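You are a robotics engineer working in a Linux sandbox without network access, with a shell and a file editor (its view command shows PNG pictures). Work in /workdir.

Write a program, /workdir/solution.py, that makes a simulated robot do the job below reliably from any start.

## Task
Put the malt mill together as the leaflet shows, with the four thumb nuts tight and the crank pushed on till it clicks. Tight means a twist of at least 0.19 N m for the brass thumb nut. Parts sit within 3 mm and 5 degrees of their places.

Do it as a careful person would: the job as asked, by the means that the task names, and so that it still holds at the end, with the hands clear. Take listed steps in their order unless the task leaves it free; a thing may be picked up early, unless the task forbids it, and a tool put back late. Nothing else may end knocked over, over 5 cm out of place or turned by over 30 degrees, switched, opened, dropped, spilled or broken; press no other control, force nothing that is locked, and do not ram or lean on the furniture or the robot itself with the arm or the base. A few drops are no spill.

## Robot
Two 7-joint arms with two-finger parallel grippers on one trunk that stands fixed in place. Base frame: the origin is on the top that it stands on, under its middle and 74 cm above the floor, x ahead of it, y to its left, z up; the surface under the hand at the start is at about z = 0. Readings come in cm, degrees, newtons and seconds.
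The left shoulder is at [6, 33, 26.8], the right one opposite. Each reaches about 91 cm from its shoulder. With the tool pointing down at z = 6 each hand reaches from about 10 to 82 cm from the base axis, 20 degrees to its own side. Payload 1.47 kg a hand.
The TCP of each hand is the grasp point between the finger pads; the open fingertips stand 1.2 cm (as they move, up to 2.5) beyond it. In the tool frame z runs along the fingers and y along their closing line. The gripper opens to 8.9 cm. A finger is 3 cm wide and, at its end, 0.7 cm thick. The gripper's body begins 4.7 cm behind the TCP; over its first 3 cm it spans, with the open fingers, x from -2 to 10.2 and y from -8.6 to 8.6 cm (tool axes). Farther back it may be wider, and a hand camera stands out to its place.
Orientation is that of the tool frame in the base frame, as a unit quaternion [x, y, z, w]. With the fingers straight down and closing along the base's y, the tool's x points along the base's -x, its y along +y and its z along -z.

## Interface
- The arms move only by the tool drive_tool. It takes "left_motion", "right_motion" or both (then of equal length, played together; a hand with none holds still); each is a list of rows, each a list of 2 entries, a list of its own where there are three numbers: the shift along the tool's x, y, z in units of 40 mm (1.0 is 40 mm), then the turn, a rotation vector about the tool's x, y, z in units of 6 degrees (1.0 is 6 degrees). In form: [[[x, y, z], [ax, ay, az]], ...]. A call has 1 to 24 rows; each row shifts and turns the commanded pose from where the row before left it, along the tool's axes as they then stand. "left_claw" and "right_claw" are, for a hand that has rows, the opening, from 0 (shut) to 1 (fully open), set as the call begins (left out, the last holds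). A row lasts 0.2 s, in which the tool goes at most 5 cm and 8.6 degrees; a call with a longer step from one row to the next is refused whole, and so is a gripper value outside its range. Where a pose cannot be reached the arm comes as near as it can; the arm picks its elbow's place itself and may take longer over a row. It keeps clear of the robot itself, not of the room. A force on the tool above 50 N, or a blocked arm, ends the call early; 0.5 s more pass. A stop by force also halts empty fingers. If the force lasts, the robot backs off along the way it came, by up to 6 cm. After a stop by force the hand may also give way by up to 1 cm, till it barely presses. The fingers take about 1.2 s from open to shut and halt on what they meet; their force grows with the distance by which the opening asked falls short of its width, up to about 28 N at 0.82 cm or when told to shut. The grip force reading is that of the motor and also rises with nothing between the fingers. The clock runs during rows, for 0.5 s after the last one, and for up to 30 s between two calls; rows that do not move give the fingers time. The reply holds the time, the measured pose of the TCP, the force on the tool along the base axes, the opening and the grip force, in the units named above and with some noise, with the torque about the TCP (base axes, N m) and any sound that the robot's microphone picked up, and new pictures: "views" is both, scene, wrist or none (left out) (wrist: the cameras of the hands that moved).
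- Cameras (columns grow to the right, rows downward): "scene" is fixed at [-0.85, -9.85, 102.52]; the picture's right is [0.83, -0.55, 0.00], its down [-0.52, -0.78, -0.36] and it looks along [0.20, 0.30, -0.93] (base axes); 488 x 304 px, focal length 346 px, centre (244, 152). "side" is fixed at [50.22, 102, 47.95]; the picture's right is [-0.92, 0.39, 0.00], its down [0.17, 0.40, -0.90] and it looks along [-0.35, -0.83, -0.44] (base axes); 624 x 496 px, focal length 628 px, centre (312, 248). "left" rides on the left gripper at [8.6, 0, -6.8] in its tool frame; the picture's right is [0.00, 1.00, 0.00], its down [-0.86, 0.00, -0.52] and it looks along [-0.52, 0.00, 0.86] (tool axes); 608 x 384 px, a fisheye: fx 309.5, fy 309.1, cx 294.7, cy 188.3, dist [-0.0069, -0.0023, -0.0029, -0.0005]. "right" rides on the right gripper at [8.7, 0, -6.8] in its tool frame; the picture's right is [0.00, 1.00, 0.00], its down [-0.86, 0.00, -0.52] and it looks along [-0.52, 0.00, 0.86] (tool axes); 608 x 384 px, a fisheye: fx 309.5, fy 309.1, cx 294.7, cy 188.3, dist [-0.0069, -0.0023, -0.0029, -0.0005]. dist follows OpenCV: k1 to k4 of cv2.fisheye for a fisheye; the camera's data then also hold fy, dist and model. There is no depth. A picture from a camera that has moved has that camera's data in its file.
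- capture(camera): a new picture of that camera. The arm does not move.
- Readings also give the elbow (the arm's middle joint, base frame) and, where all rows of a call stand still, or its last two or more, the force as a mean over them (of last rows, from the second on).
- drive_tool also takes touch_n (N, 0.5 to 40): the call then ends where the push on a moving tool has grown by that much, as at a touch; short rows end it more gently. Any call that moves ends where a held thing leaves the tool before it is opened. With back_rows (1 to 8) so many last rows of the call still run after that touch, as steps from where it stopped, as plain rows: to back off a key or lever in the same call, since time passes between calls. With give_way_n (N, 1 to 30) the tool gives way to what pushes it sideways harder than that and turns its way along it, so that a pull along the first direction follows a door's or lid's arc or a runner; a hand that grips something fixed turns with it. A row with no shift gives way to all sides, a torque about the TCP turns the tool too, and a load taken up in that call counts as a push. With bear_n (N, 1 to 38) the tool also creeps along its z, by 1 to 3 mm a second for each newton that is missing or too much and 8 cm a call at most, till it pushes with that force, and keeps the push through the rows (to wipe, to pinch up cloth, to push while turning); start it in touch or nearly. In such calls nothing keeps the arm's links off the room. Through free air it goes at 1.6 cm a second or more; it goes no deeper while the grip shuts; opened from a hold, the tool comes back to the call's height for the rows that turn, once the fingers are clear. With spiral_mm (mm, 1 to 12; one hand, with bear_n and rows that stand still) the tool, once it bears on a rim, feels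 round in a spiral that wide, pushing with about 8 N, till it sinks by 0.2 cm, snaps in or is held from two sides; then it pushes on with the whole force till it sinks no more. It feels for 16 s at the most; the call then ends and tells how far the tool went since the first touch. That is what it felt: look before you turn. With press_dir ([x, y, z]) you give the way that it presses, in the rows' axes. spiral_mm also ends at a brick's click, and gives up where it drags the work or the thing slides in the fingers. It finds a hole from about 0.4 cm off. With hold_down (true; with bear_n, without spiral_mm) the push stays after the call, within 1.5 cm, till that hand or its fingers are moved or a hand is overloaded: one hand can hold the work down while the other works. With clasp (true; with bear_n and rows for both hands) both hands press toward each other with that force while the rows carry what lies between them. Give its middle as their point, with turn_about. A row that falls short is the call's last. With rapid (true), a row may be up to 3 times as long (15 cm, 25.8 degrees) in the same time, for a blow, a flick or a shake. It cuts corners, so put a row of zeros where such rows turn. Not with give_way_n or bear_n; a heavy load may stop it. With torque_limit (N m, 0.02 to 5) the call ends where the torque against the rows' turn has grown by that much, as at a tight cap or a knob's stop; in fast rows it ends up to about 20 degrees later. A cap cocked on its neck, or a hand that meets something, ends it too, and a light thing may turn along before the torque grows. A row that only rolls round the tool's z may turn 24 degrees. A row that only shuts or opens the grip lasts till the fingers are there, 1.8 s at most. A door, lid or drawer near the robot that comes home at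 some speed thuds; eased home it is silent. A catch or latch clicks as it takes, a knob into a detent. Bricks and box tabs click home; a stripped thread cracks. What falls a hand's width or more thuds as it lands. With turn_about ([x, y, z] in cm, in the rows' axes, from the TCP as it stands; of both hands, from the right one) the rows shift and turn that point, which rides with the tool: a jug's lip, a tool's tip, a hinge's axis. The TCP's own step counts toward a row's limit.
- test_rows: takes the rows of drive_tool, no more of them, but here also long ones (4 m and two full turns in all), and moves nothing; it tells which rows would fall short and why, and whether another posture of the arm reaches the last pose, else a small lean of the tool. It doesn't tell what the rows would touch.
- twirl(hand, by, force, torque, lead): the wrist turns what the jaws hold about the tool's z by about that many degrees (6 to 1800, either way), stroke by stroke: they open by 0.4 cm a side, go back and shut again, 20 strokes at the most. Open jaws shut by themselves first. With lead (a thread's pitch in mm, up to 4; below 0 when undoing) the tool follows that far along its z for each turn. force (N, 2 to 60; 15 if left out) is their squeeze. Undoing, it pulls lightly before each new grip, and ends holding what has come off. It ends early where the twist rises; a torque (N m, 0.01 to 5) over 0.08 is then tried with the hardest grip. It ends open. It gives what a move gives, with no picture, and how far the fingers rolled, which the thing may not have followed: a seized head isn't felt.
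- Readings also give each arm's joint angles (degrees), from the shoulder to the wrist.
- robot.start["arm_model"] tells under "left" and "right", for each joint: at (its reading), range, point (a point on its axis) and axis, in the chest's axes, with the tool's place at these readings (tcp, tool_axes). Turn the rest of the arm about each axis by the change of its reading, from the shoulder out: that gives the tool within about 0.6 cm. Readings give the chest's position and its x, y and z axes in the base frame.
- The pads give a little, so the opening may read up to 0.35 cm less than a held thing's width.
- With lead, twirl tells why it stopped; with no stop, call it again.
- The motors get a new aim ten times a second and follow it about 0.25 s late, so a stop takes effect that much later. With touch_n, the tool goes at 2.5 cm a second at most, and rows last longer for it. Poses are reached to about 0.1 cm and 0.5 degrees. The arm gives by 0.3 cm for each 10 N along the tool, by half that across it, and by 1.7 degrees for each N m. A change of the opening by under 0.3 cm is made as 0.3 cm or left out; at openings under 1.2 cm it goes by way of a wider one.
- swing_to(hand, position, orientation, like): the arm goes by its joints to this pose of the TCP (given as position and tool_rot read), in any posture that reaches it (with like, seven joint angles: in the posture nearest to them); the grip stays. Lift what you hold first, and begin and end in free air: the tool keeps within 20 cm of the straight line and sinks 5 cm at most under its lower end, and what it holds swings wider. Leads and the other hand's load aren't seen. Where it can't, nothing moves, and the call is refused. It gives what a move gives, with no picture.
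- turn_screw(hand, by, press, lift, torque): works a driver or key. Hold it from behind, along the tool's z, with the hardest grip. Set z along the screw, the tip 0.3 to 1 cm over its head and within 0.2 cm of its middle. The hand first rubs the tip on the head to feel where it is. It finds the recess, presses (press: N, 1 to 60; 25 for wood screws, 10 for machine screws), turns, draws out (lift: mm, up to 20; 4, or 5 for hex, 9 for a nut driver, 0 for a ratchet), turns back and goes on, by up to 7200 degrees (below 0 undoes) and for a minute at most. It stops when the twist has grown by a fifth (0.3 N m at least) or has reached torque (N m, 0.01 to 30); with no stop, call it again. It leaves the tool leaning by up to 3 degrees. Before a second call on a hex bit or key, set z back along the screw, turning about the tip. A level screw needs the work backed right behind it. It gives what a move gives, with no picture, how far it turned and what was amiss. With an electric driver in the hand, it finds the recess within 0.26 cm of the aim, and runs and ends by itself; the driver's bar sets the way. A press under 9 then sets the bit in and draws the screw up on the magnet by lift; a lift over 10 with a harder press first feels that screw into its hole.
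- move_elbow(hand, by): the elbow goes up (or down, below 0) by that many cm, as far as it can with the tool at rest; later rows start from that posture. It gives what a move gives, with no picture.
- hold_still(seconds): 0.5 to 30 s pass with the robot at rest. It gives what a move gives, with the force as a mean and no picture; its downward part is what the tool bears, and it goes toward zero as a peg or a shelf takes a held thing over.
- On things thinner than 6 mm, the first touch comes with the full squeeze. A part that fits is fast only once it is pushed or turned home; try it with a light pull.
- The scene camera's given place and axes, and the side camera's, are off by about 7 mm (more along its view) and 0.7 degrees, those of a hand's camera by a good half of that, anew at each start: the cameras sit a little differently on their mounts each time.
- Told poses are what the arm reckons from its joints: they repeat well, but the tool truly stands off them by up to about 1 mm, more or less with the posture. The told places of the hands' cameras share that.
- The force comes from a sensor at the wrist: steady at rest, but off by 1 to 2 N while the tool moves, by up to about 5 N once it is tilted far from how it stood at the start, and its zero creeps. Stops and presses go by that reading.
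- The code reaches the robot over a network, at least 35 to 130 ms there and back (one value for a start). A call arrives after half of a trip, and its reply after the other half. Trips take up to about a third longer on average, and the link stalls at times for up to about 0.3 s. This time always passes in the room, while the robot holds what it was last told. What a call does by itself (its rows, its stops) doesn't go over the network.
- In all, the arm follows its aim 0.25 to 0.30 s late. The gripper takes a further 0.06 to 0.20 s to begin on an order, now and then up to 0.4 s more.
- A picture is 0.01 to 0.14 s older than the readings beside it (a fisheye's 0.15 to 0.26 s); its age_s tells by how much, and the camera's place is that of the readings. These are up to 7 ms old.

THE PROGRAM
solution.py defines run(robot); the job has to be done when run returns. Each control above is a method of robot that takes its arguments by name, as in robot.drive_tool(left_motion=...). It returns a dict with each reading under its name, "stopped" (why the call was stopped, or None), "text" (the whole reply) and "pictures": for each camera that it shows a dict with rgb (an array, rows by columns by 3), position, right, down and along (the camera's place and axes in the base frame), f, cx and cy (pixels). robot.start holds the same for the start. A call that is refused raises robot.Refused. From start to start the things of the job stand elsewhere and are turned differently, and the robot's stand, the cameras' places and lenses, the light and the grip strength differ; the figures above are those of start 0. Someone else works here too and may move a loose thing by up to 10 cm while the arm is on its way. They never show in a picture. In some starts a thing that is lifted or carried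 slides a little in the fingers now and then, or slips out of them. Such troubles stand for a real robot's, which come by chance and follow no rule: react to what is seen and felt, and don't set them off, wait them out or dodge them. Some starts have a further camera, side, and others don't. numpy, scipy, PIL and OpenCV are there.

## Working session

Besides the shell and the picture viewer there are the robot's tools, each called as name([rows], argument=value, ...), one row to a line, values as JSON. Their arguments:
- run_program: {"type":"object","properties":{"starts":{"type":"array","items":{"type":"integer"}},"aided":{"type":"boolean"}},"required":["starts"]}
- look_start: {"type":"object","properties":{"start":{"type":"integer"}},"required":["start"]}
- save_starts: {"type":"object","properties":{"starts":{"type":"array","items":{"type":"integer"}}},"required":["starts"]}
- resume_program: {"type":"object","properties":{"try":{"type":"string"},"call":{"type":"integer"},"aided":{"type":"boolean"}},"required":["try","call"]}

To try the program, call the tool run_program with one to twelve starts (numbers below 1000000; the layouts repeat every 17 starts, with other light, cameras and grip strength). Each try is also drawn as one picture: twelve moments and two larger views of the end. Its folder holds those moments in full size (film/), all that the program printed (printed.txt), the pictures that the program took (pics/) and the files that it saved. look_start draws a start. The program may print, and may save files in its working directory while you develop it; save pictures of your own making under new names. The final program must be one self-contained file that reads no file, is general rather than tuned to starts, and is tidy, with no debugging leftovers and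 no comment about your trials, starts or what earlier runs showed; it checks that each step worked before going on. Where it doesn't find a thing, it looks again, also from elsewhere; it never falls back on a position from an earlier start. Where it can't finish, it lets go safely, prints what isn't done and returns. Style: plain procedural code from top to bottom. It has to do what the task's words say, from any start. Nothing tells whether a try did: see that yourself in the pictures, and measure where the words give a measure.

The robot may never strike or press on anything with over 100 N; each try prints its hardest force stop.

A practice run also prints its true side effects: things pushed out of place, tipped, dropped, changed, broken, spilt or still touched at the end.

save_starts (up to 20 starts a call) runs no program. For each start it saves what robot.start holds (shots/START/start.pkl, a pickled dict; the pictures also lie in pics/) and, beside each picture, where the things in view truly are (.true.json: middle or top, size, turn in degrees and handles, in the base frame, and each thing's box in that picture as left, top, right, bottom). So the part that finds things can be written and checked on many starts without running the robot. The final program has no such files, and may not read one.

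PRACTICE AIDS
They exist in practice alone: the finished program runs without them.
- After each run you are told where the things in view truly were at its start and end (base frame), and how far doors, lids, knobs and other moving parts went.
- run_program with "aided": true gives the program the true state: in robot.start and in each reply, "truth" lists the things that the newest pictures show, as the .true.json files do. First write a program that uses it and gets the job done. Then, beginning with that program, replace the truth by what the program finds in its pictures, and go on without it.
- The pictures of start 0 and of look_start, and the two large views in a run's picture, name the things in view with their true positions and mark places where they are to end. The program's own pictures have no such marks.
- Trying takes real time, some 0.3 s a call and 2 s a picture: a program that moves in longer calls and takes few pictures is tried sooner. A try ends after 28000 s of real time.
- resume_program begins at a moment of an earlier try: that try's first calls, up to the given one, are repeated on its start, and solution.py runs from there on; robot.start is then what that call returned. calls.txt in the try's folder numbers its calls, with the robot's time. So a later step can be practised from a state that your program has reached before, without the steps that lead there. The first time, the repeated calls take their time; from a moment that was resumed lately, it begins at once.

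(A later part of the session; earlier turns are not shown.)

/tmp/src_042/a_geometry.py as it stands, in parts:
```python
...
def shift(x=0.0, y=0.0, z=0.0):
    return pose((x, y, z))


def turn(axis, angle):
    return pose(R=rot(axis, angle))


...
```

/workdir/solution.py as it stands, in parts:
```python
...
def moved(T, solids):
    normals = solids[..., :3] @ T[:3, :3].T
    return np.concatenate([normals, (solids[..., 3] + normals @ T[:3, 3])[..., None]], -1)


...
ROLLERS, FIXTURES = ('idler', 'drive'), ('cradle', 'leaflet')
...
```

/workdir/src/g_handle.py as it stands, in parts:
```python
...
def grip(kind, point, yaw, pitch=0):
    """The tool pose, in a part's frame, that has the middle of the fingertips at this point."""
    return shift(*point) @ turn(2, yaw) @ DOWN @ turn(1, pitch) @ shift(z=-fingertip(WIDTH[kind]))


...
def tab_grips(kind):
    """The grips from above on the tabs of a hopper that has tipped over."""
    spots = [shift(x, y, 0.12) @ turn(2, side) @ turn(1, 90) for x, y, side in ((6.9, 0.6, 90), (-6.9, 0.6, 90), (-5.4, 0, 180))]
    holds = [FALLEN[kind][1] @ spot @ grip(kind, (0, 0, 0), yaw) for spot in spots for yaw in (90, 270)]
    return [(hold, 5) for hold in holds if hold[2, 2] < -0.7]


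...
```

View /workdir/v/a.png

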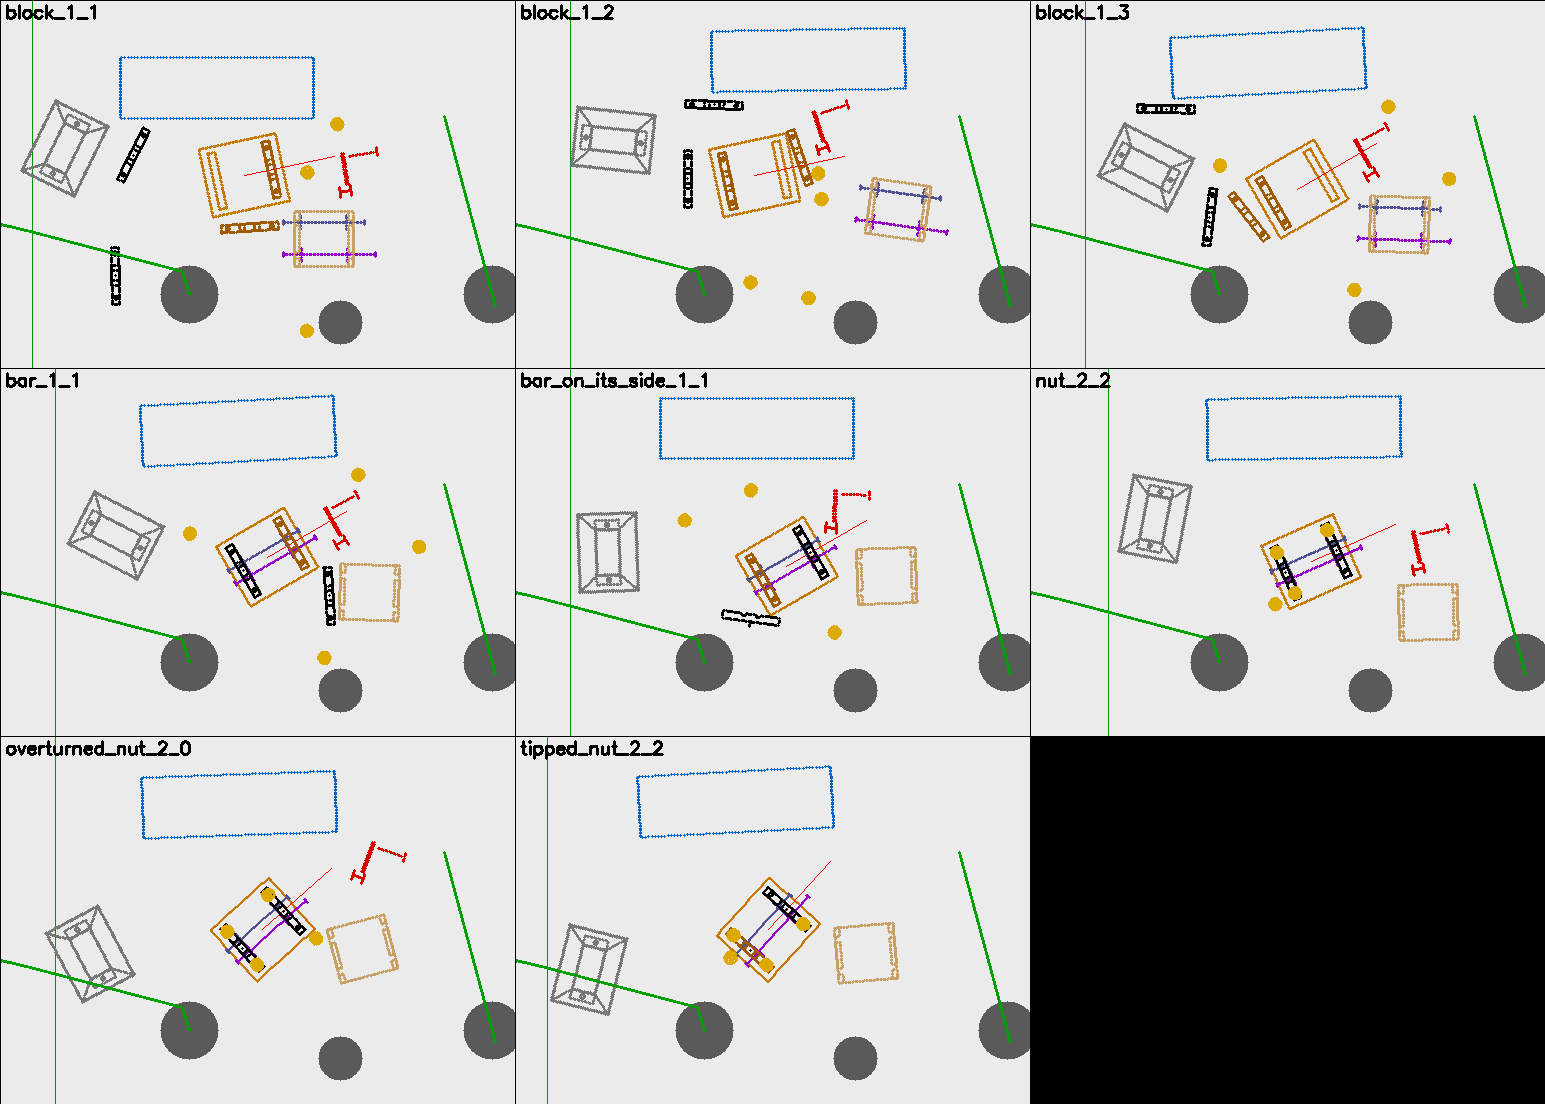

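```bash
cd /workdir; cp /tmp/src_042/*.py src/; sed -i "/^wrapped('plan_push'/d" dev/dbg.py; cat src/f_find.py; sed -n '/^def fingertip/,$p' src/c_arm.py
```

```text
# ---------------------------------------------------------------- finding the parts
# Pictures are mapped onto a level grid at the height of a part's top. There the part is a flat
# pattern of edges and colours, which is tried at every place and yaw.

CELL = 0.25
TABLE = np.array([[-12.0, -34.0], [66.0, 72.0]])


def spots(xs, ys, colour):
    return [(x, y, colour) for x in xs for y in ys]


def pattern(height, period, edges, colours):
    """The top height, the yaw after which the pattern repeats, and its edges and coloured spots."""
    return {'height': height, 'period': period, 'edges': np.concatenate(edges), 'colours': colours}


def flat(*corners):
    return np.concatenate([line((*a, 0), (*b, 0), step=0.7) for a, b in zip(corners, corners[1:])])


BEAM_OUTLINE = [rectangle(both(0.8), both(6.2), 0, 0.7)] + [ring((0, s * STUD_Y, 0), 2, 0.36, 4) for s in SIDES]
BEAM_SPOTS = ((-0.3, 0.3), (-5.7, -3.9, -2.7, 0, 2.7, 3.9, 5.7))
PATTERNS = {
    'leaflet': pattern(0, 360, [flat((0, -21), (0, 21))] + [flat((0, 21 * s), (1.5, 21 * s)) for s in SIDES],
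                       spots([1], range(-20, 21, 2), 'paper') + spots([-1], range(-20, 21, 2), 'mat')
                       + spots([0.3, 0.6, 0.9], (-23, -22, 22, 23), 'mat')),
    'frame': pattern(PLATE_TOP, 180, [rectangle(both(0.8, s * PLATE_X), both(6.2), 0, 0.7) for s in SIDES],
                     spots((-6, 6), range(-4, 5), 'grey') + spots((-3, 0, 3), (-2, 0, 2), 'wood')),
    'cradle': pattern(2.3, 180, [rectangle(both(0.5, s * 5.9), both(6), 0, 0.7) for s in SIDES],
                      spots((-5.9, 5.9), (-5, -2, -1, 0, 1, 2, 5), 'wood')
                      + spots((-3, 0, 3), [0], 'wood') + spots((-8, 8), (-1, 1), 'mat')),
    'drive': pattern(2.2, 360, [rectangle(both(5), both(1.5), 0, 0.7), rectangle((-8.8, -5), both(0.5), 0, 0.7),
                                rectangle((5, SHAFT_END), both(0.5), 0, 0.5)],
                     spots((-8, -3, 3, 9.3, 9.6, 9.9, 10.2, 10.5, 10.8), [0], 'grey')),
    'idler': pattern(2.2, 180, [rectangle(both(5), both(1.5), 0, 0.7)] + [rectangle(both(1.9, 6.9 * s), both(0.5), 0, 0.7) for s in SIDES],
                     spots((-8, -3, 0, 3, 8), [0], 'grey') + spots((-10.2, 10.2), [0], 'mat')),
    'hopper': pattern(10, 180, [rectangle(both(8.4), both(6.3), 0, 0.7)], spots((-6, -3, 0, 3, 6), (-4.5, 4.5), 'grey')),
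    'crank': pattern(1.3, 360, [rectangle((0, 2.4), both(1.2), 0, 0.5), flat((1.6, 1.2), (1.6, 8.4)), flat((2.3, 1.2), (2.3, 6.2)),
                                rectangle((2.3, 9.2), both(1.2, CRANK_THROW), 0, 0.7)],
                     spots((3, 4.4, 5.8, 7.2, 8.6), (6.9, 7.9), 'red')
                     + spots((0.6, 1.8), (-0.5, 0.5), 'black') + spots([2], (2, 3.5, 5), 'black')),
    'block': pattern(2.2, 180, BEAM_OUTLINE, spots(*BEAM_SPOTS, 'brass')),
    'bar': pattern(1.6, 180, BEAM_OUTLINE, spots(*BEAM_SPOTS, 'black') + spots((-3.5, 3.5), (-4, 0, 4), 'mat')),
    'nut': pattern(1.7, 1, [ring((0, 0, 0), 2, 1.27, 20), ring((0, 0, 0), 2, 0.31, 4)],
                   spots((-0.6, 0.6), (-0.6, 0.6), 'brass') + spots((-0.85, 0.85), [0], 'brass') + spots((-2, 2), (-2, 2), 'mat')),
}


def ramp(value, low, high):
    return np.clip((value - low) / (high - low), 0, 1)


def grid(area, height, cell):
    xs, ys = [np.arange(low + cell / 2, high, cell) for low, high in area.T]
    return np.stack([*np.meshgrid(xs, ys, indexing='ij'), np.full((len(xs), len(ys)), height)], -1)


def tints(image):
    """Logarithmic warmth, redness and brightness of the square roots of RGB values."""
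    red, green, blue = np.moveaxis(2 * np.log(image), -1, 0)
    return np.stack([red - blue, red - green, green], -1)


def mat_tints(job, view):
    """The tints of the mat: the commonest bluish colour on the table."""
    pixels = project(job, view, grid(np.array([[0, -34], [50, 58]]), 0, 1.0))
    seen = tints(sample(view['image'], pixels)[in_picture(view, pixels)])
    seen = seen[seen[:, 2] > np.percentile(seen[:, 2], 20)]
    return np.median(seen[seen[:, 0] <= np.percentile(seen[:, 0], 45)], 0)


def colours_of(job, view, image):
    warm, red, bright = np.moveaxis(tints(image) - mat_tints(job, view), -1, 0)
    plain, dark = 1 - ramp(red, 0.65, 0.9), ramp(-bright, 0.25, 0.6) * (1 - ramp(warm, 0.55, 0.75))
    sheen = ramp(warm, 0.1, 0.17) * (1 - ramp(warm, 0.28, 0.4)) * (1 - ramp(bright, 0.45, 0.7))
    return {'mat': (1 - ramp(warm, 0.1, 0.22)) * ramp(bright, -1.1, -0.7), 'red': ramp(red, 0.6, 0.9),
            'brass': np.maximum(ramp(warm, 0.6, 0.95), ramp(warm, 0.2, 0.35) * ramp(bright, 0.45, 0.7)) * plain,
            'wood': ramp(warm, 0.45, 0.65) * plain, 'black': np.maximum(dark, sheen),
            'grey': ramp(warm, 0.08, 0.18) * (1 - ramp(warm, 0.45, 0.6)), 'paper': ramp(warm, 0.15, 0.28) * ramp(bright, 0, 0.2)}


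def level_maps(job, views, area, height):
    """Edge and colour maps of a level, averaged over the pictures in which each cell is in sight."""
    points, sums, count = grid(area, height, CELL), {}, 0
    coarse = points[2::4, 2::4]
    for view in views:
        pixels = project(job, view, points)
        eye = camera_of(job, view)[:3, 3]
        clear = ~hidden(screens(job, view), eye, coarse.reshape(-1, 3) - (0, 0, 0.2)).reshape(coarse.shape[:2])
        weight = in_picture(view, pixels) * cv2.resize(clear.astype(np.float32), points.shape[1::-1])
        weight = (weight * ((eye[2] - height) / norm(points - eye)) ** 3).astype(np.float32)
        image = sample(view['image'], pixels)
        for name, layer in [*enumerate(edge_maps(image, view['grain'])), *colours_of(job, view, image).items()]:
            sums[name] = sums.get(name, 0) + weight * layer
        count = count + weight
    return {name: (layer / (count + 0.05)).astype(np.float32) for name, layer in sums.items()}


def candidates(job, views, kind, count):
    """The poses on the mat at which a kind of part fits the pictures best."""
    plan = PATTERNS[kind]
    pad = int(norm(plan['edges'][:, :2]).max() / CELL) + 12
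    maps = level_maps(job, views, TABLE + np.array([[-1], [1]]) * pad * CELL, plan['height'])
    rows, columns = np.array(maps[0].shape) - 2 * pad

    def mean_of(points, names):
        cells = np.round(points / CELL).astype(int) + pad
        return sum(maps[name][r:r + rows, c:c + columns] for (r, c), name in zip(cells, names)) / len(names)

    yaws = np.arange(-12, 12.1, 1) if kind == 'leaflet' else np.arange(0, plan['period'], 3)
    best, best_yaw = np.zeros((rows, columns)), np.zeros((rows, columns))
    for yaw in yaws:
        R = rot(2, yaw)[:2, :2]
        normals = np.degrees(np.arctan2(plan['edges'][:, 4], plan['edges'][:, 3])) + yaw + 90
        edges = mean_of(plan['edges'][:, :2] @ R.T, np.round(normals * BINS / 180).astype(int) % BINS)
        colours = mean_of(np.array([spot[:2] for spot in plan['colours']]) @ R.T, [spot[2] for spot in plan['colours']])
        score = edges * (colours + 0.1)
        best_yaw[score > best] = yaw
        best = np.maximum(best, score)
    found, height = [], plan['height'] if kind in ROLLERS else SHAPES[kind]['rest']
    for _ in range(count):
        r, c = np.unravel_index(best.argmax(), best.shape)
        found.append((best[r, c], shift(*(TABLE[0] + (np.array([r, c]) + 0.5) * CELL), height) @ turn(2, best_yaw[r, c])))
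        best[max(r - 7, 0):r + 8, max(c - 7, 0):c + 8] = 0
    return found


LYING, DROPPED, PROPPED = (0.5, 0.5, 0.04, 0.15, 0.15, 3), (0.5, 0.5, 0.25, 2, 2, 4), (0.7, 0.7, 0.5, 7, 7, 5)
LIFTS = (0, 0.9, 1.9)
TUMBLES = np.random.default_rng(0).uniform(-1, 1, (12000, 6)) * (2, 2, 1.5, 22, 22, 15)


def belief(job, views, part):
    """How well a part matches the pictures that show it, the near ones counting most."""
    scores, counts = np.array([match(job, view, part) for view in views]).T
    weights = counts / np.array([norm(camera_of(job, view)[:3, 3] - place_in(view, part)[:3, 3]) for view in views]) ** 2
    return scores @ weights / (weights.sum() + 1e-9)


def overlaps(job, part):
    """Whether a part would lie inside something else."""
    balls = SHAPES[part['kind']]['balls']
    others = [solids_of(other) for other in job['parts'] if other is not part and not other.get('lost') and not other.get('hand')
              and not (other['kind'] == 'cradle' and part['kind'] in ROLLERS)]
    return (distance_to(np.concatenate([ROOM[3:]] + others), carry(part['pose'], balls[:, :3])) < 0.4 * balls[:, 3:]).any()


def find(job, views, kind):
    """Look for the lost parts of a kind in these pictures."""
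    missing = [part for part in job['parts'] if part['kind'] == kind and part.get('lost')]
    rated, trial = [], missing[0]
    last_seen = trial['pose']
    found = [(score, T) for score, T in candidates(job, views, kind, 40) if not overlaps(job, {'kind': kind, 'pose': T})]
    for score, T in found[:3 + 4 * len(missing)]:
        if score > max(0.15, 0.4 * found[0][0]):
            trial.update(pose=T, lost=False)
            refine(job, views, [(trial, (0.5, 0.5, 0.5, 1, 1, 3) if kind in ROLLERS else LYING)], blurs=(2.5, 1.5, 1.0))
            rated.append((score, belief(job, views, trial), trial['pose']))
    trial.update(pose=last_seen, lost=True)
    for score, fit, T in sorted(rated, key=lambda rating: -rating[0] * rating[1]):
        if missing and fit > (0.3 if kind in FIXTURES else 0.5) and not overlaps(job, {'kind': kind, 'pose': T}):
            missing.pop(0).update(pose=T, lost=False)


def exposure(job, views, part):
    """How fully these pictures show a part (0 to 1): neither hidden by other things nor cut off by their borders."""
    seen = sum(len(outline(job, view, part, screens(job, view))[0]) for view in views)
    in_sight = sum(len(outline(job, view, part, solids_of(part))[0]) for view in views)
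    return seen / max(in_sight, 0.25 * len(views) * len(SHAPES[part['kind']]['edges']))


def guesses(job, views, part, area, lift):
    """(score, pose) for each yaw of a part that lies as it does now, at a height above the mat; its known twins are passed over."""
    own, colours = SHAPES[part['kind']], {spot[2] for spot in PATTERNS[part['name']]['colours']} - {'mat'}
    balls = own['balls'][:, :3]
    height = balls[-1, 2] + own['rest'] + lift
    cells = grid(area, height, CELL)[level_maps(job, views, area, height)[PATTERNS[part['name']]['colours'][0][2]] > 0.4]
    cells = cells[(distance_to(things(job), cells).min(1) > 0) & (cells[:, 1] < job['mat end'] + 3 + height)]
    twins = obstacles(dict(job, room=POSTS[:0], parts=[other for other in job['parts'] if other['name'] == part['name']]))
    eye = camera_of(job, views[0])[:3, 3]
    cells = cells[~hidden(twins, eye, eye + (cells - eye) * eye[2] / (eye[2] - height), -0.4)]
    if lift and part['kind'] not in ROLLERS:
        cells = cells[distance_to(things(job), cells * (1, 1, 0) + (0, 0, lift / 2)).min(1) < norm(balls - balls[-1]).max() + 1]
    cells = np.random.default_rng(0).permutation(cells)[:1500]
    if not len(cells):
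        return []
    painted = [np.max([layer for name, layer in colours_of(job, view, view['image']).items() if name in colours], 0).astype(np.float32)
               for view in views]
    middle, rated = np.median(cells, 0), []
    offsets = (cells - middle)[:, None]
    for yaw in range(0, 1 if part['kind'] in ('nut', 'overturned nut') else 360, 10 if part['name'] == 'nut' else 5):
        part['pose'] = shift(*middle) @ turn(2, yaw) @ shift(*-balls[-1])
        inside = carry(part['pose'], balls[::len(balls) // 16 + 1]) + offsets
        colour = np.mean([sample(paint, project(job, view, inside)).mean(1) for view, paint in zip(views, painted)], 0)
        likely, scores = colour >= 0.6 * colour.max(), 0
        for view in views:
            points, _, normals = outline(job, view, part, solids_of(part))
            some = slice(None, None, len(points) // 120 + 1)
            scores = scores + edge_scores(job, view, points[some] + offsets[likely], normals[some]) * (colour[likely] + 0.3)
        rated.append((scores.max(), shift(*offsets[likely][scores.argmax(), 0]) @ part['pose']))
    return rated


def identify(job, views, part, area):
    """Look for a lost part in an area, whichever way up it lies; gives the match, and leaves the part in its likeliest pose.

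    Near other things it is also looked for above the mat, since it may lie on them or lean against them."""
    name = part['name']
    fits = [(0, name, part['pose'])]
    for part['kind'], lift in itertools.product([name] + [kind for kind in FALLEN if FALLEN[kind][0] == name], LIFTS):
        rated = sorted(guesses(job, views, part, area, lift), key=lambda guess: -guess[0])
        for rank in range(4):
            if not rated:
                break
            T = rated[0][1]
            part.update(pose=T, lost=False)
            for view in views if name in ('hopper', 'crank') and lift == LIFTS[1] and rank < 2 else ():
                search(job, view, part, PROPPED, TUMBLES)
            refine(job, views, [(part, PROPPED if lift else DROPPED)])
            credit = ramp(exposure(job, views, part), 0.2, 0.6) * (not overlaps(job, part)) * (0.95 if lift else 1)
            fits.append((credit * belief(job, views, part), part['kind'], part['pose']))
            part['lost'] = True
            rated = [guess for guess in rated if apart(guess[1], T)[1] > 25]
    score, part['kind'], part['pose'] = max(fits, key=lambda fit: fit[0])
    return score


def label_side(job, views, frame):
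    """Which long face of the base bears the red label: below zero for -y, above for +y, zero if no picture tells."""
    xs = np.repeat(np.arange(-7.75, 8, 0.5), 4)
    vote = 0
    for view, side in itertools.product(views, SIDES):
        points = carry(frame['pose'], np.c_[xs, np.full(len(xs), 7.55 * side), np.resize((0.5, 0.8, 1.1, 1.4), len(xs))])
        eye, pixels = camera_of(job, view)[:3, 3], project(job, view, points)
        seen = in_picture(view, pixels) & ~hidden(screens(job, view), eye, points)
        middle, flanks = seen & (abs(xs) < 3.6), seen & (abs(xs) > 4.8)
        sight = eye - points.mean(0)
        pixels_per_cm = side * unit(sight) @ frame['pose'][:3, 1] * view['picture']['f'] / norm(sight)
        if middle.sum() > 30 and flanks.sum() > 15 and pixels_per_cm > 0.8 and match(job, view, frame)[0] > 0.5:
            redness = tints(sample(view['image'], pixels[None]))[0] @ (-1, 2, 0)
            vote += side * pixels_per_cm * np.sign(np.median(redness[middle]) - np.median(redness[flanks]) - 0.09)
    return vote


def mat_end(job, views):
    """The y at which the mat ends and the neighbouring work place begins."""
    area = np.array([[0.0, 52], [56, 72]])
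    share = np.percentile(level_maps(job, views, area, 0)['mat'], 75, axis=0)
    return area[0, 1] + CELL * (share > 0.5).sum()


# ---------------------------------------------------------------- looking around

OVERVIEW = {'right': [((30, -10, 0), (180, 135, 225)), ((12, 8, 0), (90, 45, 135)), ((42, 8, 0), (0, -45, 45))],
            'left': [((32, 30, 0), (180, 225, 135)), ((38, 48, 0), (270, 315, 0)), ((14, 50, 0), (270, 225, 315))]}
SEARCH_SPOTS = combinations((10, 26, 42), np.arange(-24, 57, 16))
SHOVES = combinations(np.arange(-11, 11.1, 0.5), np.arange(-11, 11.1, 0.5), [0], [0], [0], np.arange(-40, 41, 4))

# How high a part can stand, and where things may stand before they have been seen.
TALLEST = {'hopper': 17, 'frame': 15, 'block': 12.5, 'bar': 12.5}
UNSEEN = np.array([box((-5, 99), (-28, 199), (0, 16)),
                   hull([(x, y, z) for x, z in ((42, 0), (55, 28), (70, 28), (70, 0)) for y in (-15, 56)])])


def in_plain_sight(job, T, point):
    """Whether the camera of a tool at this pose sees a point well past all that is known."""
    return not hidden(things(job), (T @ MOUNT)[:3, 3], point[None], -0.6)[0]


def pictures_of(job, hand, aims, distances, tilts=(20, 5), plain=False):
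    """Pictures from above of those (target, yaws) aims that an arm can reach; the first distance and tilt are preferred."""
    park(job, OTHER[hand])
    views = []
    for target, yaws in aims:
        choices = [(shift(*target) @ turn(2, yaw) @ turn(1, tilt) @ DOWN @ shift(*-carry(MOUNT, (0, -0.15 * distance, distance))),
                    0.3 * abs(tilt - tilts[0]) + abs(distance - distances[0])) for yaw in yaws for tilt in tilts for distance in distances]
        try:
            go_to_any(job, hand, [(T, penalty) for T, penalty in choices if not plain or in_plain_sight(job, T, target)])
        except Stuck:
            continue
        views.append(look(job, hand))
    return views


def pictures_of_frame(job, hand, tilts):
    """Pictures of the frame from both of its long sides."""
    T = job['frame']['pose']
    aims = [(carry(T, (0, 4 * side, 6)), yaw_of(T) - 90 * side + np.array([0, -30, 30])) for side in SIDES]
    return pictures_of(job, hand, aims, (27, 33), tilts)


def lost_parts(job):
    return [part for part in job['parts'] if part.get('lost') and part['kind'] not in FIXTURES]


def lowest(job, hand):
    """The height of the lowest point of a tool."""
    balls = tool_balls(job, hand)
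    return (carry(tool(job, hand), balls[:, :3])[:, 2] - balls[:, 3]).min()


def pictures_of_spot(job, spot, sides, distances, tilts):
    """Pictures of a spot from these sides, in plain sight if that can be. The tools keep above whatever is lost."""
    room, views = job['room'], []
    hands = sorted(HANDS, key=lambda hand: abs(norm(SHOULDER[hand][:2] - spot[:2]) - 35))
    height = max([TALLEST.get(part['name'], 3) for part in lost_parts(job)], default=3)
    for hand in HANDS:
        above = shift(z=height + 3 - lowest(job, hand)) @ tool(job, hand)
        if lowest(job, hand) < height + 2 and follow(hand, joints(job, hand), above) is not None:
            glide(job, hand, above)
        height = min(height, lowest(job, hand) - 2)
    job['room'] = np.array([*room, box(both(99), both(199), (-9, height))])
    try:
        for side in sides:
            for plain, hand in itertools.product((True, False), hands):
                taken = pictures_of(job, hand, [(spot, side + np.arange(0, 180, 45))], distances, tilts, plain)
                views += taken
                if taken:
                    break
    finally:
        job['room'] = room
    return views


def lose(part):
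    """Note that a part has to be looked for."""
    part.update(kind=part['name'], hand=None, lost=True)


def review(job, view):
    """Note as lost each lying part that a picture ought to show well and does not."""
    for part in lying_parts(job, None):
        near = norm(camera_of(job, view)[:3, 3] - part['pose'][:3, 3]) < 48
        if part['kind'] not in FIXTURES and near and exposure(job, [view], part) > 0.7:
            before = part['pose']
            refine(job, [view], [(part, LYING)])
            if match(job, view, part)[0] < 0.3:
                lose(part)
            part['pose'] = before


def recognise(job, view, part, spot):
    """Whether a lost part is seen near a spot in a picture, and again in close pictures from two sides."""
    if part is job['frame']:
        part['lost'] = False
        return search(job, view, part, LYING, SHOVES) > 0.55
    if identify(job, [view], part, spot + np.array([[-16], [16]])) < (0.4 if part['name'] == 'hopper' else 0.45):
        return False
    middle, reach = carry(part['pose'], SHAPES[part['kind']]['balls'][:, :3].mean(0)), 3 if part['name'] == 'nut' else 12
    close = pictures_of_spot(job, middle, (0, 180), (30, 36) if part['name'] == 'hopper' else (21, 27, 33), (-10, 0, 15))
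    close = [view for view in close if in_plain_sight(job, view['tool'], middle)] or close
    enough = 0.63 if part['name'] == 'bar' else 0.56
    return bool(close) and identify(job, close, part, middle[:2] + np.array([[-reach], [reach]])) > enough


def seek(job, place=None):
    """Look over a place, and look for lost parts: twice where the first was last seen, then outwards over the whole mat."""
    def wanted():
        return [part for part in lost_parts(job) if part['searches'] < 2]

    last = wanted()[0]['pose'][:2, 3] if wanted() else place
    if last is None:
        return
    for k, spot in enumerate([last, last, *sorted(SEARCH_SPOTS, key=lambda spot: norm(spot - last))]):
        for view in pictures_of_spot(job, np.r_[spot, 0], [180 * k], (34, 42), (20, 5)):
            review(job, view)
            for part in wanted():
                before = part['pose']
                if recognise(job, view, part, spot):
                    part.update(lost=False, spread=LYING if part is job['frame'] else DROPPED)
                else:
                    part.update(lost=True, kind=part['name'], pose=before)
        if not wanted():
            return
    for part in wanted():
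        part['searches'] += 1


def survey(job):
    """Find all parts and the frame's label side, and learn how the hand cameras sit on their mounts."""
    frame = job['frame']
    views = pictures_of(job, 'right', OVERVIEW['right'], [44]) + pictures_of(job, 'left', OVERVIEW['left'], [44])
    if not views:
        raise Stuck('the arms cannot look at the mat')
    job['mount'] = {hand: MOUNT for hand in HANDS}
    frame.update(pose=candidates(job, views, 'frame', 1)[0][1], lost=False)
    views += pictures_of_frame(job, 'left', (0, 10)) + pictures_of_frame(job, 'right', (0, 10))
    refine(job, views, [(frame, LYING)], (0.3, 0.3, 0.3, 0.4, 0.4, 0.4), blurs=(5, 4, 3, 2, 1.2))
    if belief(job, views, frame) < 0.5:
        frame['lost'] = True
        raise Stuck('the frame is not clearly seen')
    for kind in dict.fromkeys(part['kind'] for part in job['parts'] if part.get('lost')):
        find(job, views, kind)
    found = [part for part in job['parts'] if not part.get('lost')]
    refine(job, views, [(part, LYING) for part in found if part['kind'] not in FIXTURES],
           (0.2, 0.2, 0.2, 0.3, 0.3, 0.3), blurs=(1.5, 1, 0.8))
    vote = label_side(job, views, frame)
    for hand in HANDS:
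        vote = vote or label_side(job, pictures_of_frame(job, hand, (-15, -5)), frame)
    if not vote:
        raise Stuck("the frame's label is not seen")
    frame['pose'] = frame['pose'] @ turn(2, 180 * (vote > 0))
    job['mat end'] = mat_end(job, views)
    leaflet_found = any(part['kind'] == 'leaflet' for part in found)
    job['room'] = np.array([*ROOM, box((-99, 99), (job['mat end'] + 3, 199), (0, 10.5)), *UNSEEN[1 + leaflet_found:]])
    seek(job)


def fingertip(gap):
    """How far the fingertips stand beyond the TCP."""
    return np.sqrt(5.5 ** 2 - (gap / 2 - 0.9) ** 2) - 3.0


def gripper_balls(gap):
    """Balls (x, y, z, radius) that cover the gripper, in the tool frame."""
    g, tip = gap / 2, fingertip(gap)
    finger = ([[x, g + 0.35, tip - 0.35, 0.35] for x in (-1.2, -0.4, 0.4, 1.2)]
              + [[x, g + 0.62, tip - back, 0.62] for x in (-0.9, 0, 0.9) for back in (1.6, 2.6, 3.6)]
              + [[x, g + 0.9, tip - 4.7, 1.0] for x in (-0.6, 0.6)]
              + [[0, g + 2.5, tip - 5.9, 0.9], [0, g + 3.9, tip - 7.1, 0.9]])
    flank = [[-1.1, 4.2, -5.8, 1.2], [1.9, 4.2, -5.8, 1.2], [0.3, 2.8, -7.3, 2.8], [0.3, 2.8, -10, 3], [0, 1.8, -13, 3.7],
             [-4.3, 1.2, -10.2, 2.3], [0, 3.9, -16.5, 1.3]]
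    side = np.array(finger + flank)
    return np.concatenate([side, side * (1, -1, 1, 1),
                           [[0.3, 0, -7.3, 2.8], [0, 0, -17, 4.0], [8.9, 0, -8.4, 2.1], [5.5, 0, -11.2, 1.2]]])


def robot_balls(hand, Q, carried):
    """The centres (posture, ball, xyz) and the radii of the balls of an arm and its tool."""
    origins, axes = forward(hand, np.atleast_2d(Q))
    link = np.r_[ARM_BALLS[:, 0].astype(int), np.full(len(carried), 7)]
    balls = np.concatenate([ARM_BALLS[:, 1:] * (1, JOINT_SIGN[hand][0], 1, 1), carried])
    return origins[:, link] + np.einsum('nbij,bj->nbi', axes[:, link], balls[:, :3]), balls[:, 3]


def ball_gap(a, radii_a, b, radii_b):
    """The least gap between two sets of balls, for each posture."""
    square = (a * a).sum(-1)[..., None] + (b * b).sum(-1)[..., None, :] - 2 * a @ np.swapaxes(b, -1, -2)
    return (np.sqrt(np.maximum(square, 0)) - radii_a[:, None] - radii_b).min((-1, -2))
```

```bash
cd /workdir; python3 - <<'E'
p='src/g_handle.py'; s=open(p).read()
s=s.replace("    spots = [shift(x, y, 0.12) @ turn(2, side)","    rims = [shift(x, y, 0.12) @ turn(2, side)").replace("@ spot @ grip(kind, (0, 0, 0), yaw) for spot in spots for yaw in (90, 270)]","@ rim @ grip(kind, (0, 0, 0), yaw) for rim in rims for yaw in (90, 270)]")
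open(p,'w').write(s)
E
awk 'length>139{print FILENAME": "FNR": "length": "$0}' src/*.py; grep -n "#" src/*.py | grep -v "^\S*# -----" | cut -c1-170
```

```text
src/g_handle.py: 281: 140:         return [[shift(z=fall + z) @ goal for z in (5, 0)] for goal, fall in zip(goals, falls) if fall < 1.3 and (goal @ hold)[2, 2] < -0.2]
src/g_handle.py: 312: 140:     later = dict(job, room=np.concatenate([job['room'], moved(T, mill)]), parts=[part for part in job['parts'] if part['kind'] in FIXTURES])
src/a_geometry.py:92:# A solid is ten planes (outward normal, offset); an edge sample is a point, a direction and a
src/a_geometry.py:93:# radius, which is not zero where the edge is the outline of a round rod.
src/b_parts.py:2:# Each part is described in its own frame: z is up when it lies on the mat as delivered. The mill's
src/b_parts.py:3:# x runs along the rollers towards the crank and its label faces -y.
src/b_parts.py:103:# The other ways in which a part can come to rest: its name, the turn that lays it so, the spot and the
src/b_parts.py:104:# width at which it is then gripped (always across y), and how it is to be laid next to get it upright.
src/b_parts.py:129:# The walls, the shelf, the camera mast and the feet of the two arms.
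src/b_parts.py:135:# What stands on the mat and can block a camera's view: the mast and the arms' columns.
src/c_arm.py:12:# Balls that cover the right arm (the left one is its mirror image): link, x, y, z, radius.
src/f_find.py:2:# Pictures are mapped onto a level grid at the height of a part's top. There the part is a flat
src/f_find.py:3:# pattern of edges and colours, which is tried at every place and yaw.
src/f_find.py:260:# How high a part can stand, and where things may stand before they have been seen.
src/h_build.py:12:# For each kind: the way back from its seat, how far back it is lined up, how far back it may be let go, and the touch force.
```

View /workdir/runs/041_start280/film.png

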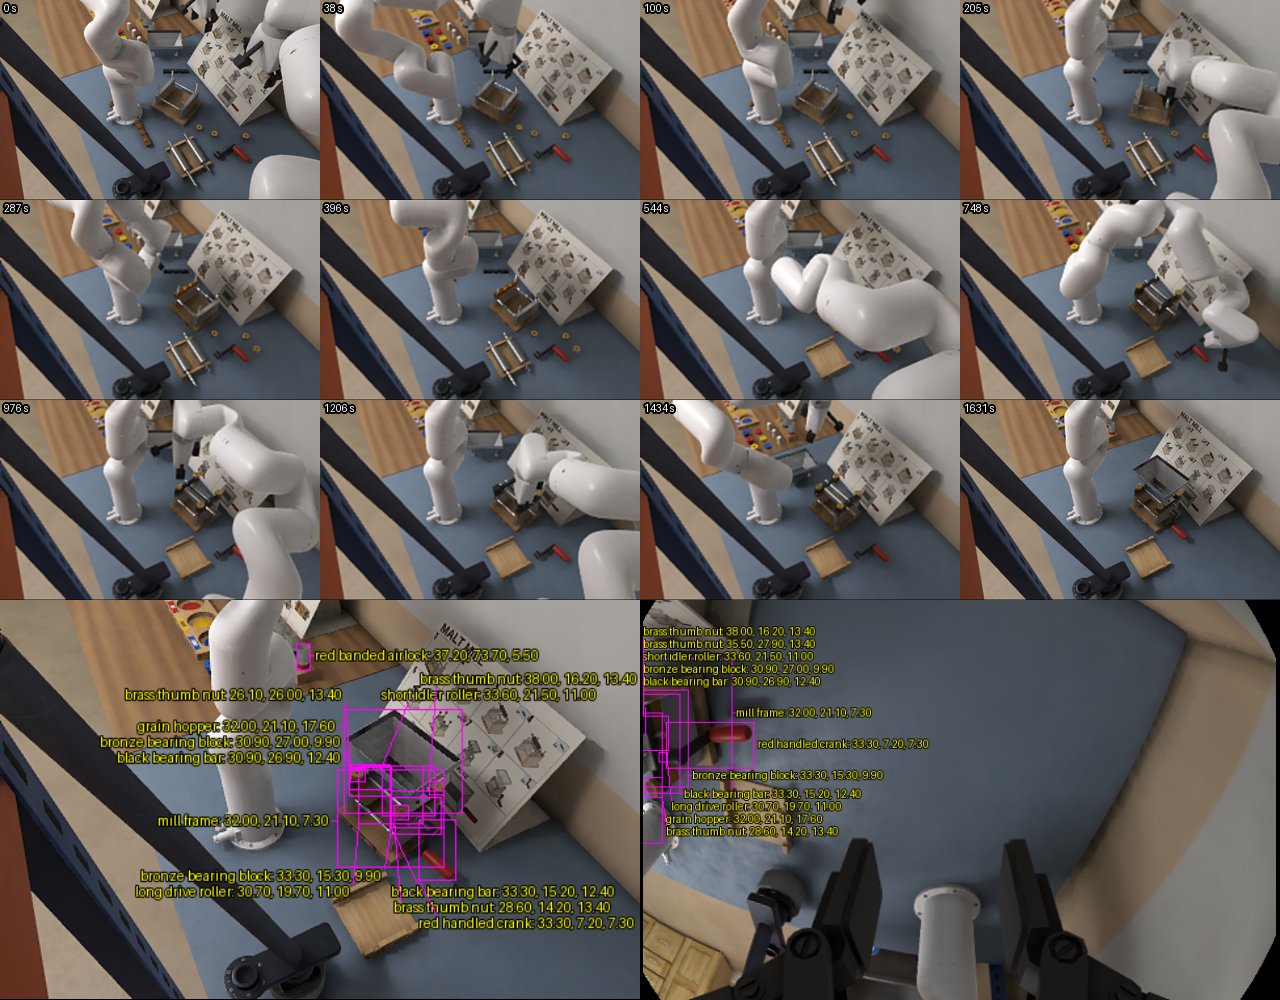

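```bash
cd /workdir; ls runs/041_start280/pics | grep png | tail -42 | tr '\n' ' '
```

```text
453_right.png 456_right.png 462_right.png 464_right.png 471_right.png 475_right.png 478_right.png 488_right.png 495_left.png 498_left.png 505_left.png 507_left.png 512_left.png 516_right.png 573_left.png 636_right.png 688_left.png 729_left.png 732_left.png 739_left.png 742_left.png 744_left.png 747_left.png 750_left.png 764_left.png 767_left.png 769_left.png 772_left.png 775_left.png 782_left.png 784_left.png 789_left.png 793_right.png 796_right.png 809_left.png 814_right.png 818_right.png 821_right.png 824_right.png 829_right.png 831_right.png 833_right.png 
```

```bash
cd /workdir; python3 - <<'E'
p='src/g_handle.py'; s=open(p).read()
a="""        return [[shift(z=fall + z) @ goal for z in (5, 0)] for goal, fall in zip(goals, falls) if fall < 1.3 and (goal @ hold)[2, 2] < -0.2]
"""
b="""        return [[shift(z=fall + z) @ goal for z in (5, 0)]
                for goal, fall in zip(goals, falls) if fall < 1.3 and (goal @ hold)[2, 2] < -0.2]
"""
assert a in s; s=s.replace(a,b)
a="""    later = dict(job, room=np.concatenate([job['room'], moved(T, mill)]), parts=[part for part in job['parts'] if part['kind'] in FIXTURES])
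"""
b="""    fixtures = [part for part in job['parts'] if part['kind'] in FIXTURES]
    later = dict(job, room=np.concatenate([job['room'], moved(T, mill)]), parts=fixtures)
"""
assert a in s; s=s.replace(a,b)
open(p,'w').write(s)
E
dev/mk.sh && python3 dev/lint.py; diff /tmp/final_041.py solution.py; dev/mk.sh dev/dbg.py; cp src/*.py /tmp/src_042/; df -h /workdir | tail -1
```

```text
unused ['run'] twice []
long lines Counter({130: 44}) 2038
1364,1365c1364,1365
<     spots = [shift(x, y, 0.12) @ turn(2, side) @ turn(1, 90) for x, y, side in ((6.9, 0.6, 90), (-6.9, 0.6, 90), (-5.4, 0, 180))]
<     holds = [FALLEN[kind][1] @ spot @ grip(kind, (0, 0, 0), yaw) for spot in spots for yaw in (90, 270)]
---
>     rims = [shift(x, y, 0.12) @ turn(2, side) @ turn(1, 90) for x, y, side in ((6.9, 0.6, 90), (-6.9, 0.6, 90), (-5.4, 0, 180))]
>     holds = [FALLEN[kind][1] @ rim @ grip(kind, (0, 0, 0), yaw) for rim in rims for yaw in (90, 270)]
1585c1585,1586
<         return [[shift(z=fall + z) @ goal for z in (5, 0)] for goal, fall in zip(goals, falls) if fall < 1.3 and (goal @ hold)[2, 2] < -0.2]
---
>         return [[shift(z=fall + z) @ goal for z in (5, 0)]
>                 for goal, fall in zip(goals, falls) if fall < 1.3 and (goal @ hold)[2, 2] < -0.2]
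1616c1617,1618
<     later = dict(job, room=np.concatenate([job['room'], moved(T, mill)]), parts=[part for part in job['parts'] if part['kind'] in FIXTURES])
---
>     fixtures = [part for part in job['parts'] if part['kind'] in FIXTURES]
>     later = dict(job, room=np.concatenate([job['room'], moved(T, mill)]), parts=fixtures)
1708a1711
> STANDING = (0.1, 0.1, 0.04, 0.15, 0.15, 0.4)
1721,1725c1724,1732
<     """Correct the frame's pose by a picture."""
<     frame = job['frame']
<     before = frame['pose'] = level(frame, frame['pose'])
<     refine(job, [view], [(frame, LYING)], blurs=(5, 3, 1.8, 1.1, 0.8))
<     if match(job, view, frame)[0] < FAIR_MATCH:
---
>     """Correct the frame's pose by a picture: only slightly, unless a larger change fits it clearly better."""
>     frame, fits = job['frame'], []
>     before = level(frame, frame['pose'])
>     for spread, blurs, handicap in ((STANDING, (3, 1.8, 1.1, 0.8), 0), (LYING, (5, 3, 1.8, 1.1, 0.8), 0.03)):
>         frame['pose'] = before
>         refine(job, [view], [(frame, spread)], blurs=blurs)
>         fits.append((match(job, view, frame)[0] - handicap, frame['pose']))
>     score, frame['pose'] = max(fits, key=lambda fit: fit[0])
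>     if score < FAIR_MATCH:
/dev/vda        252G   15G   67G  19% /
```

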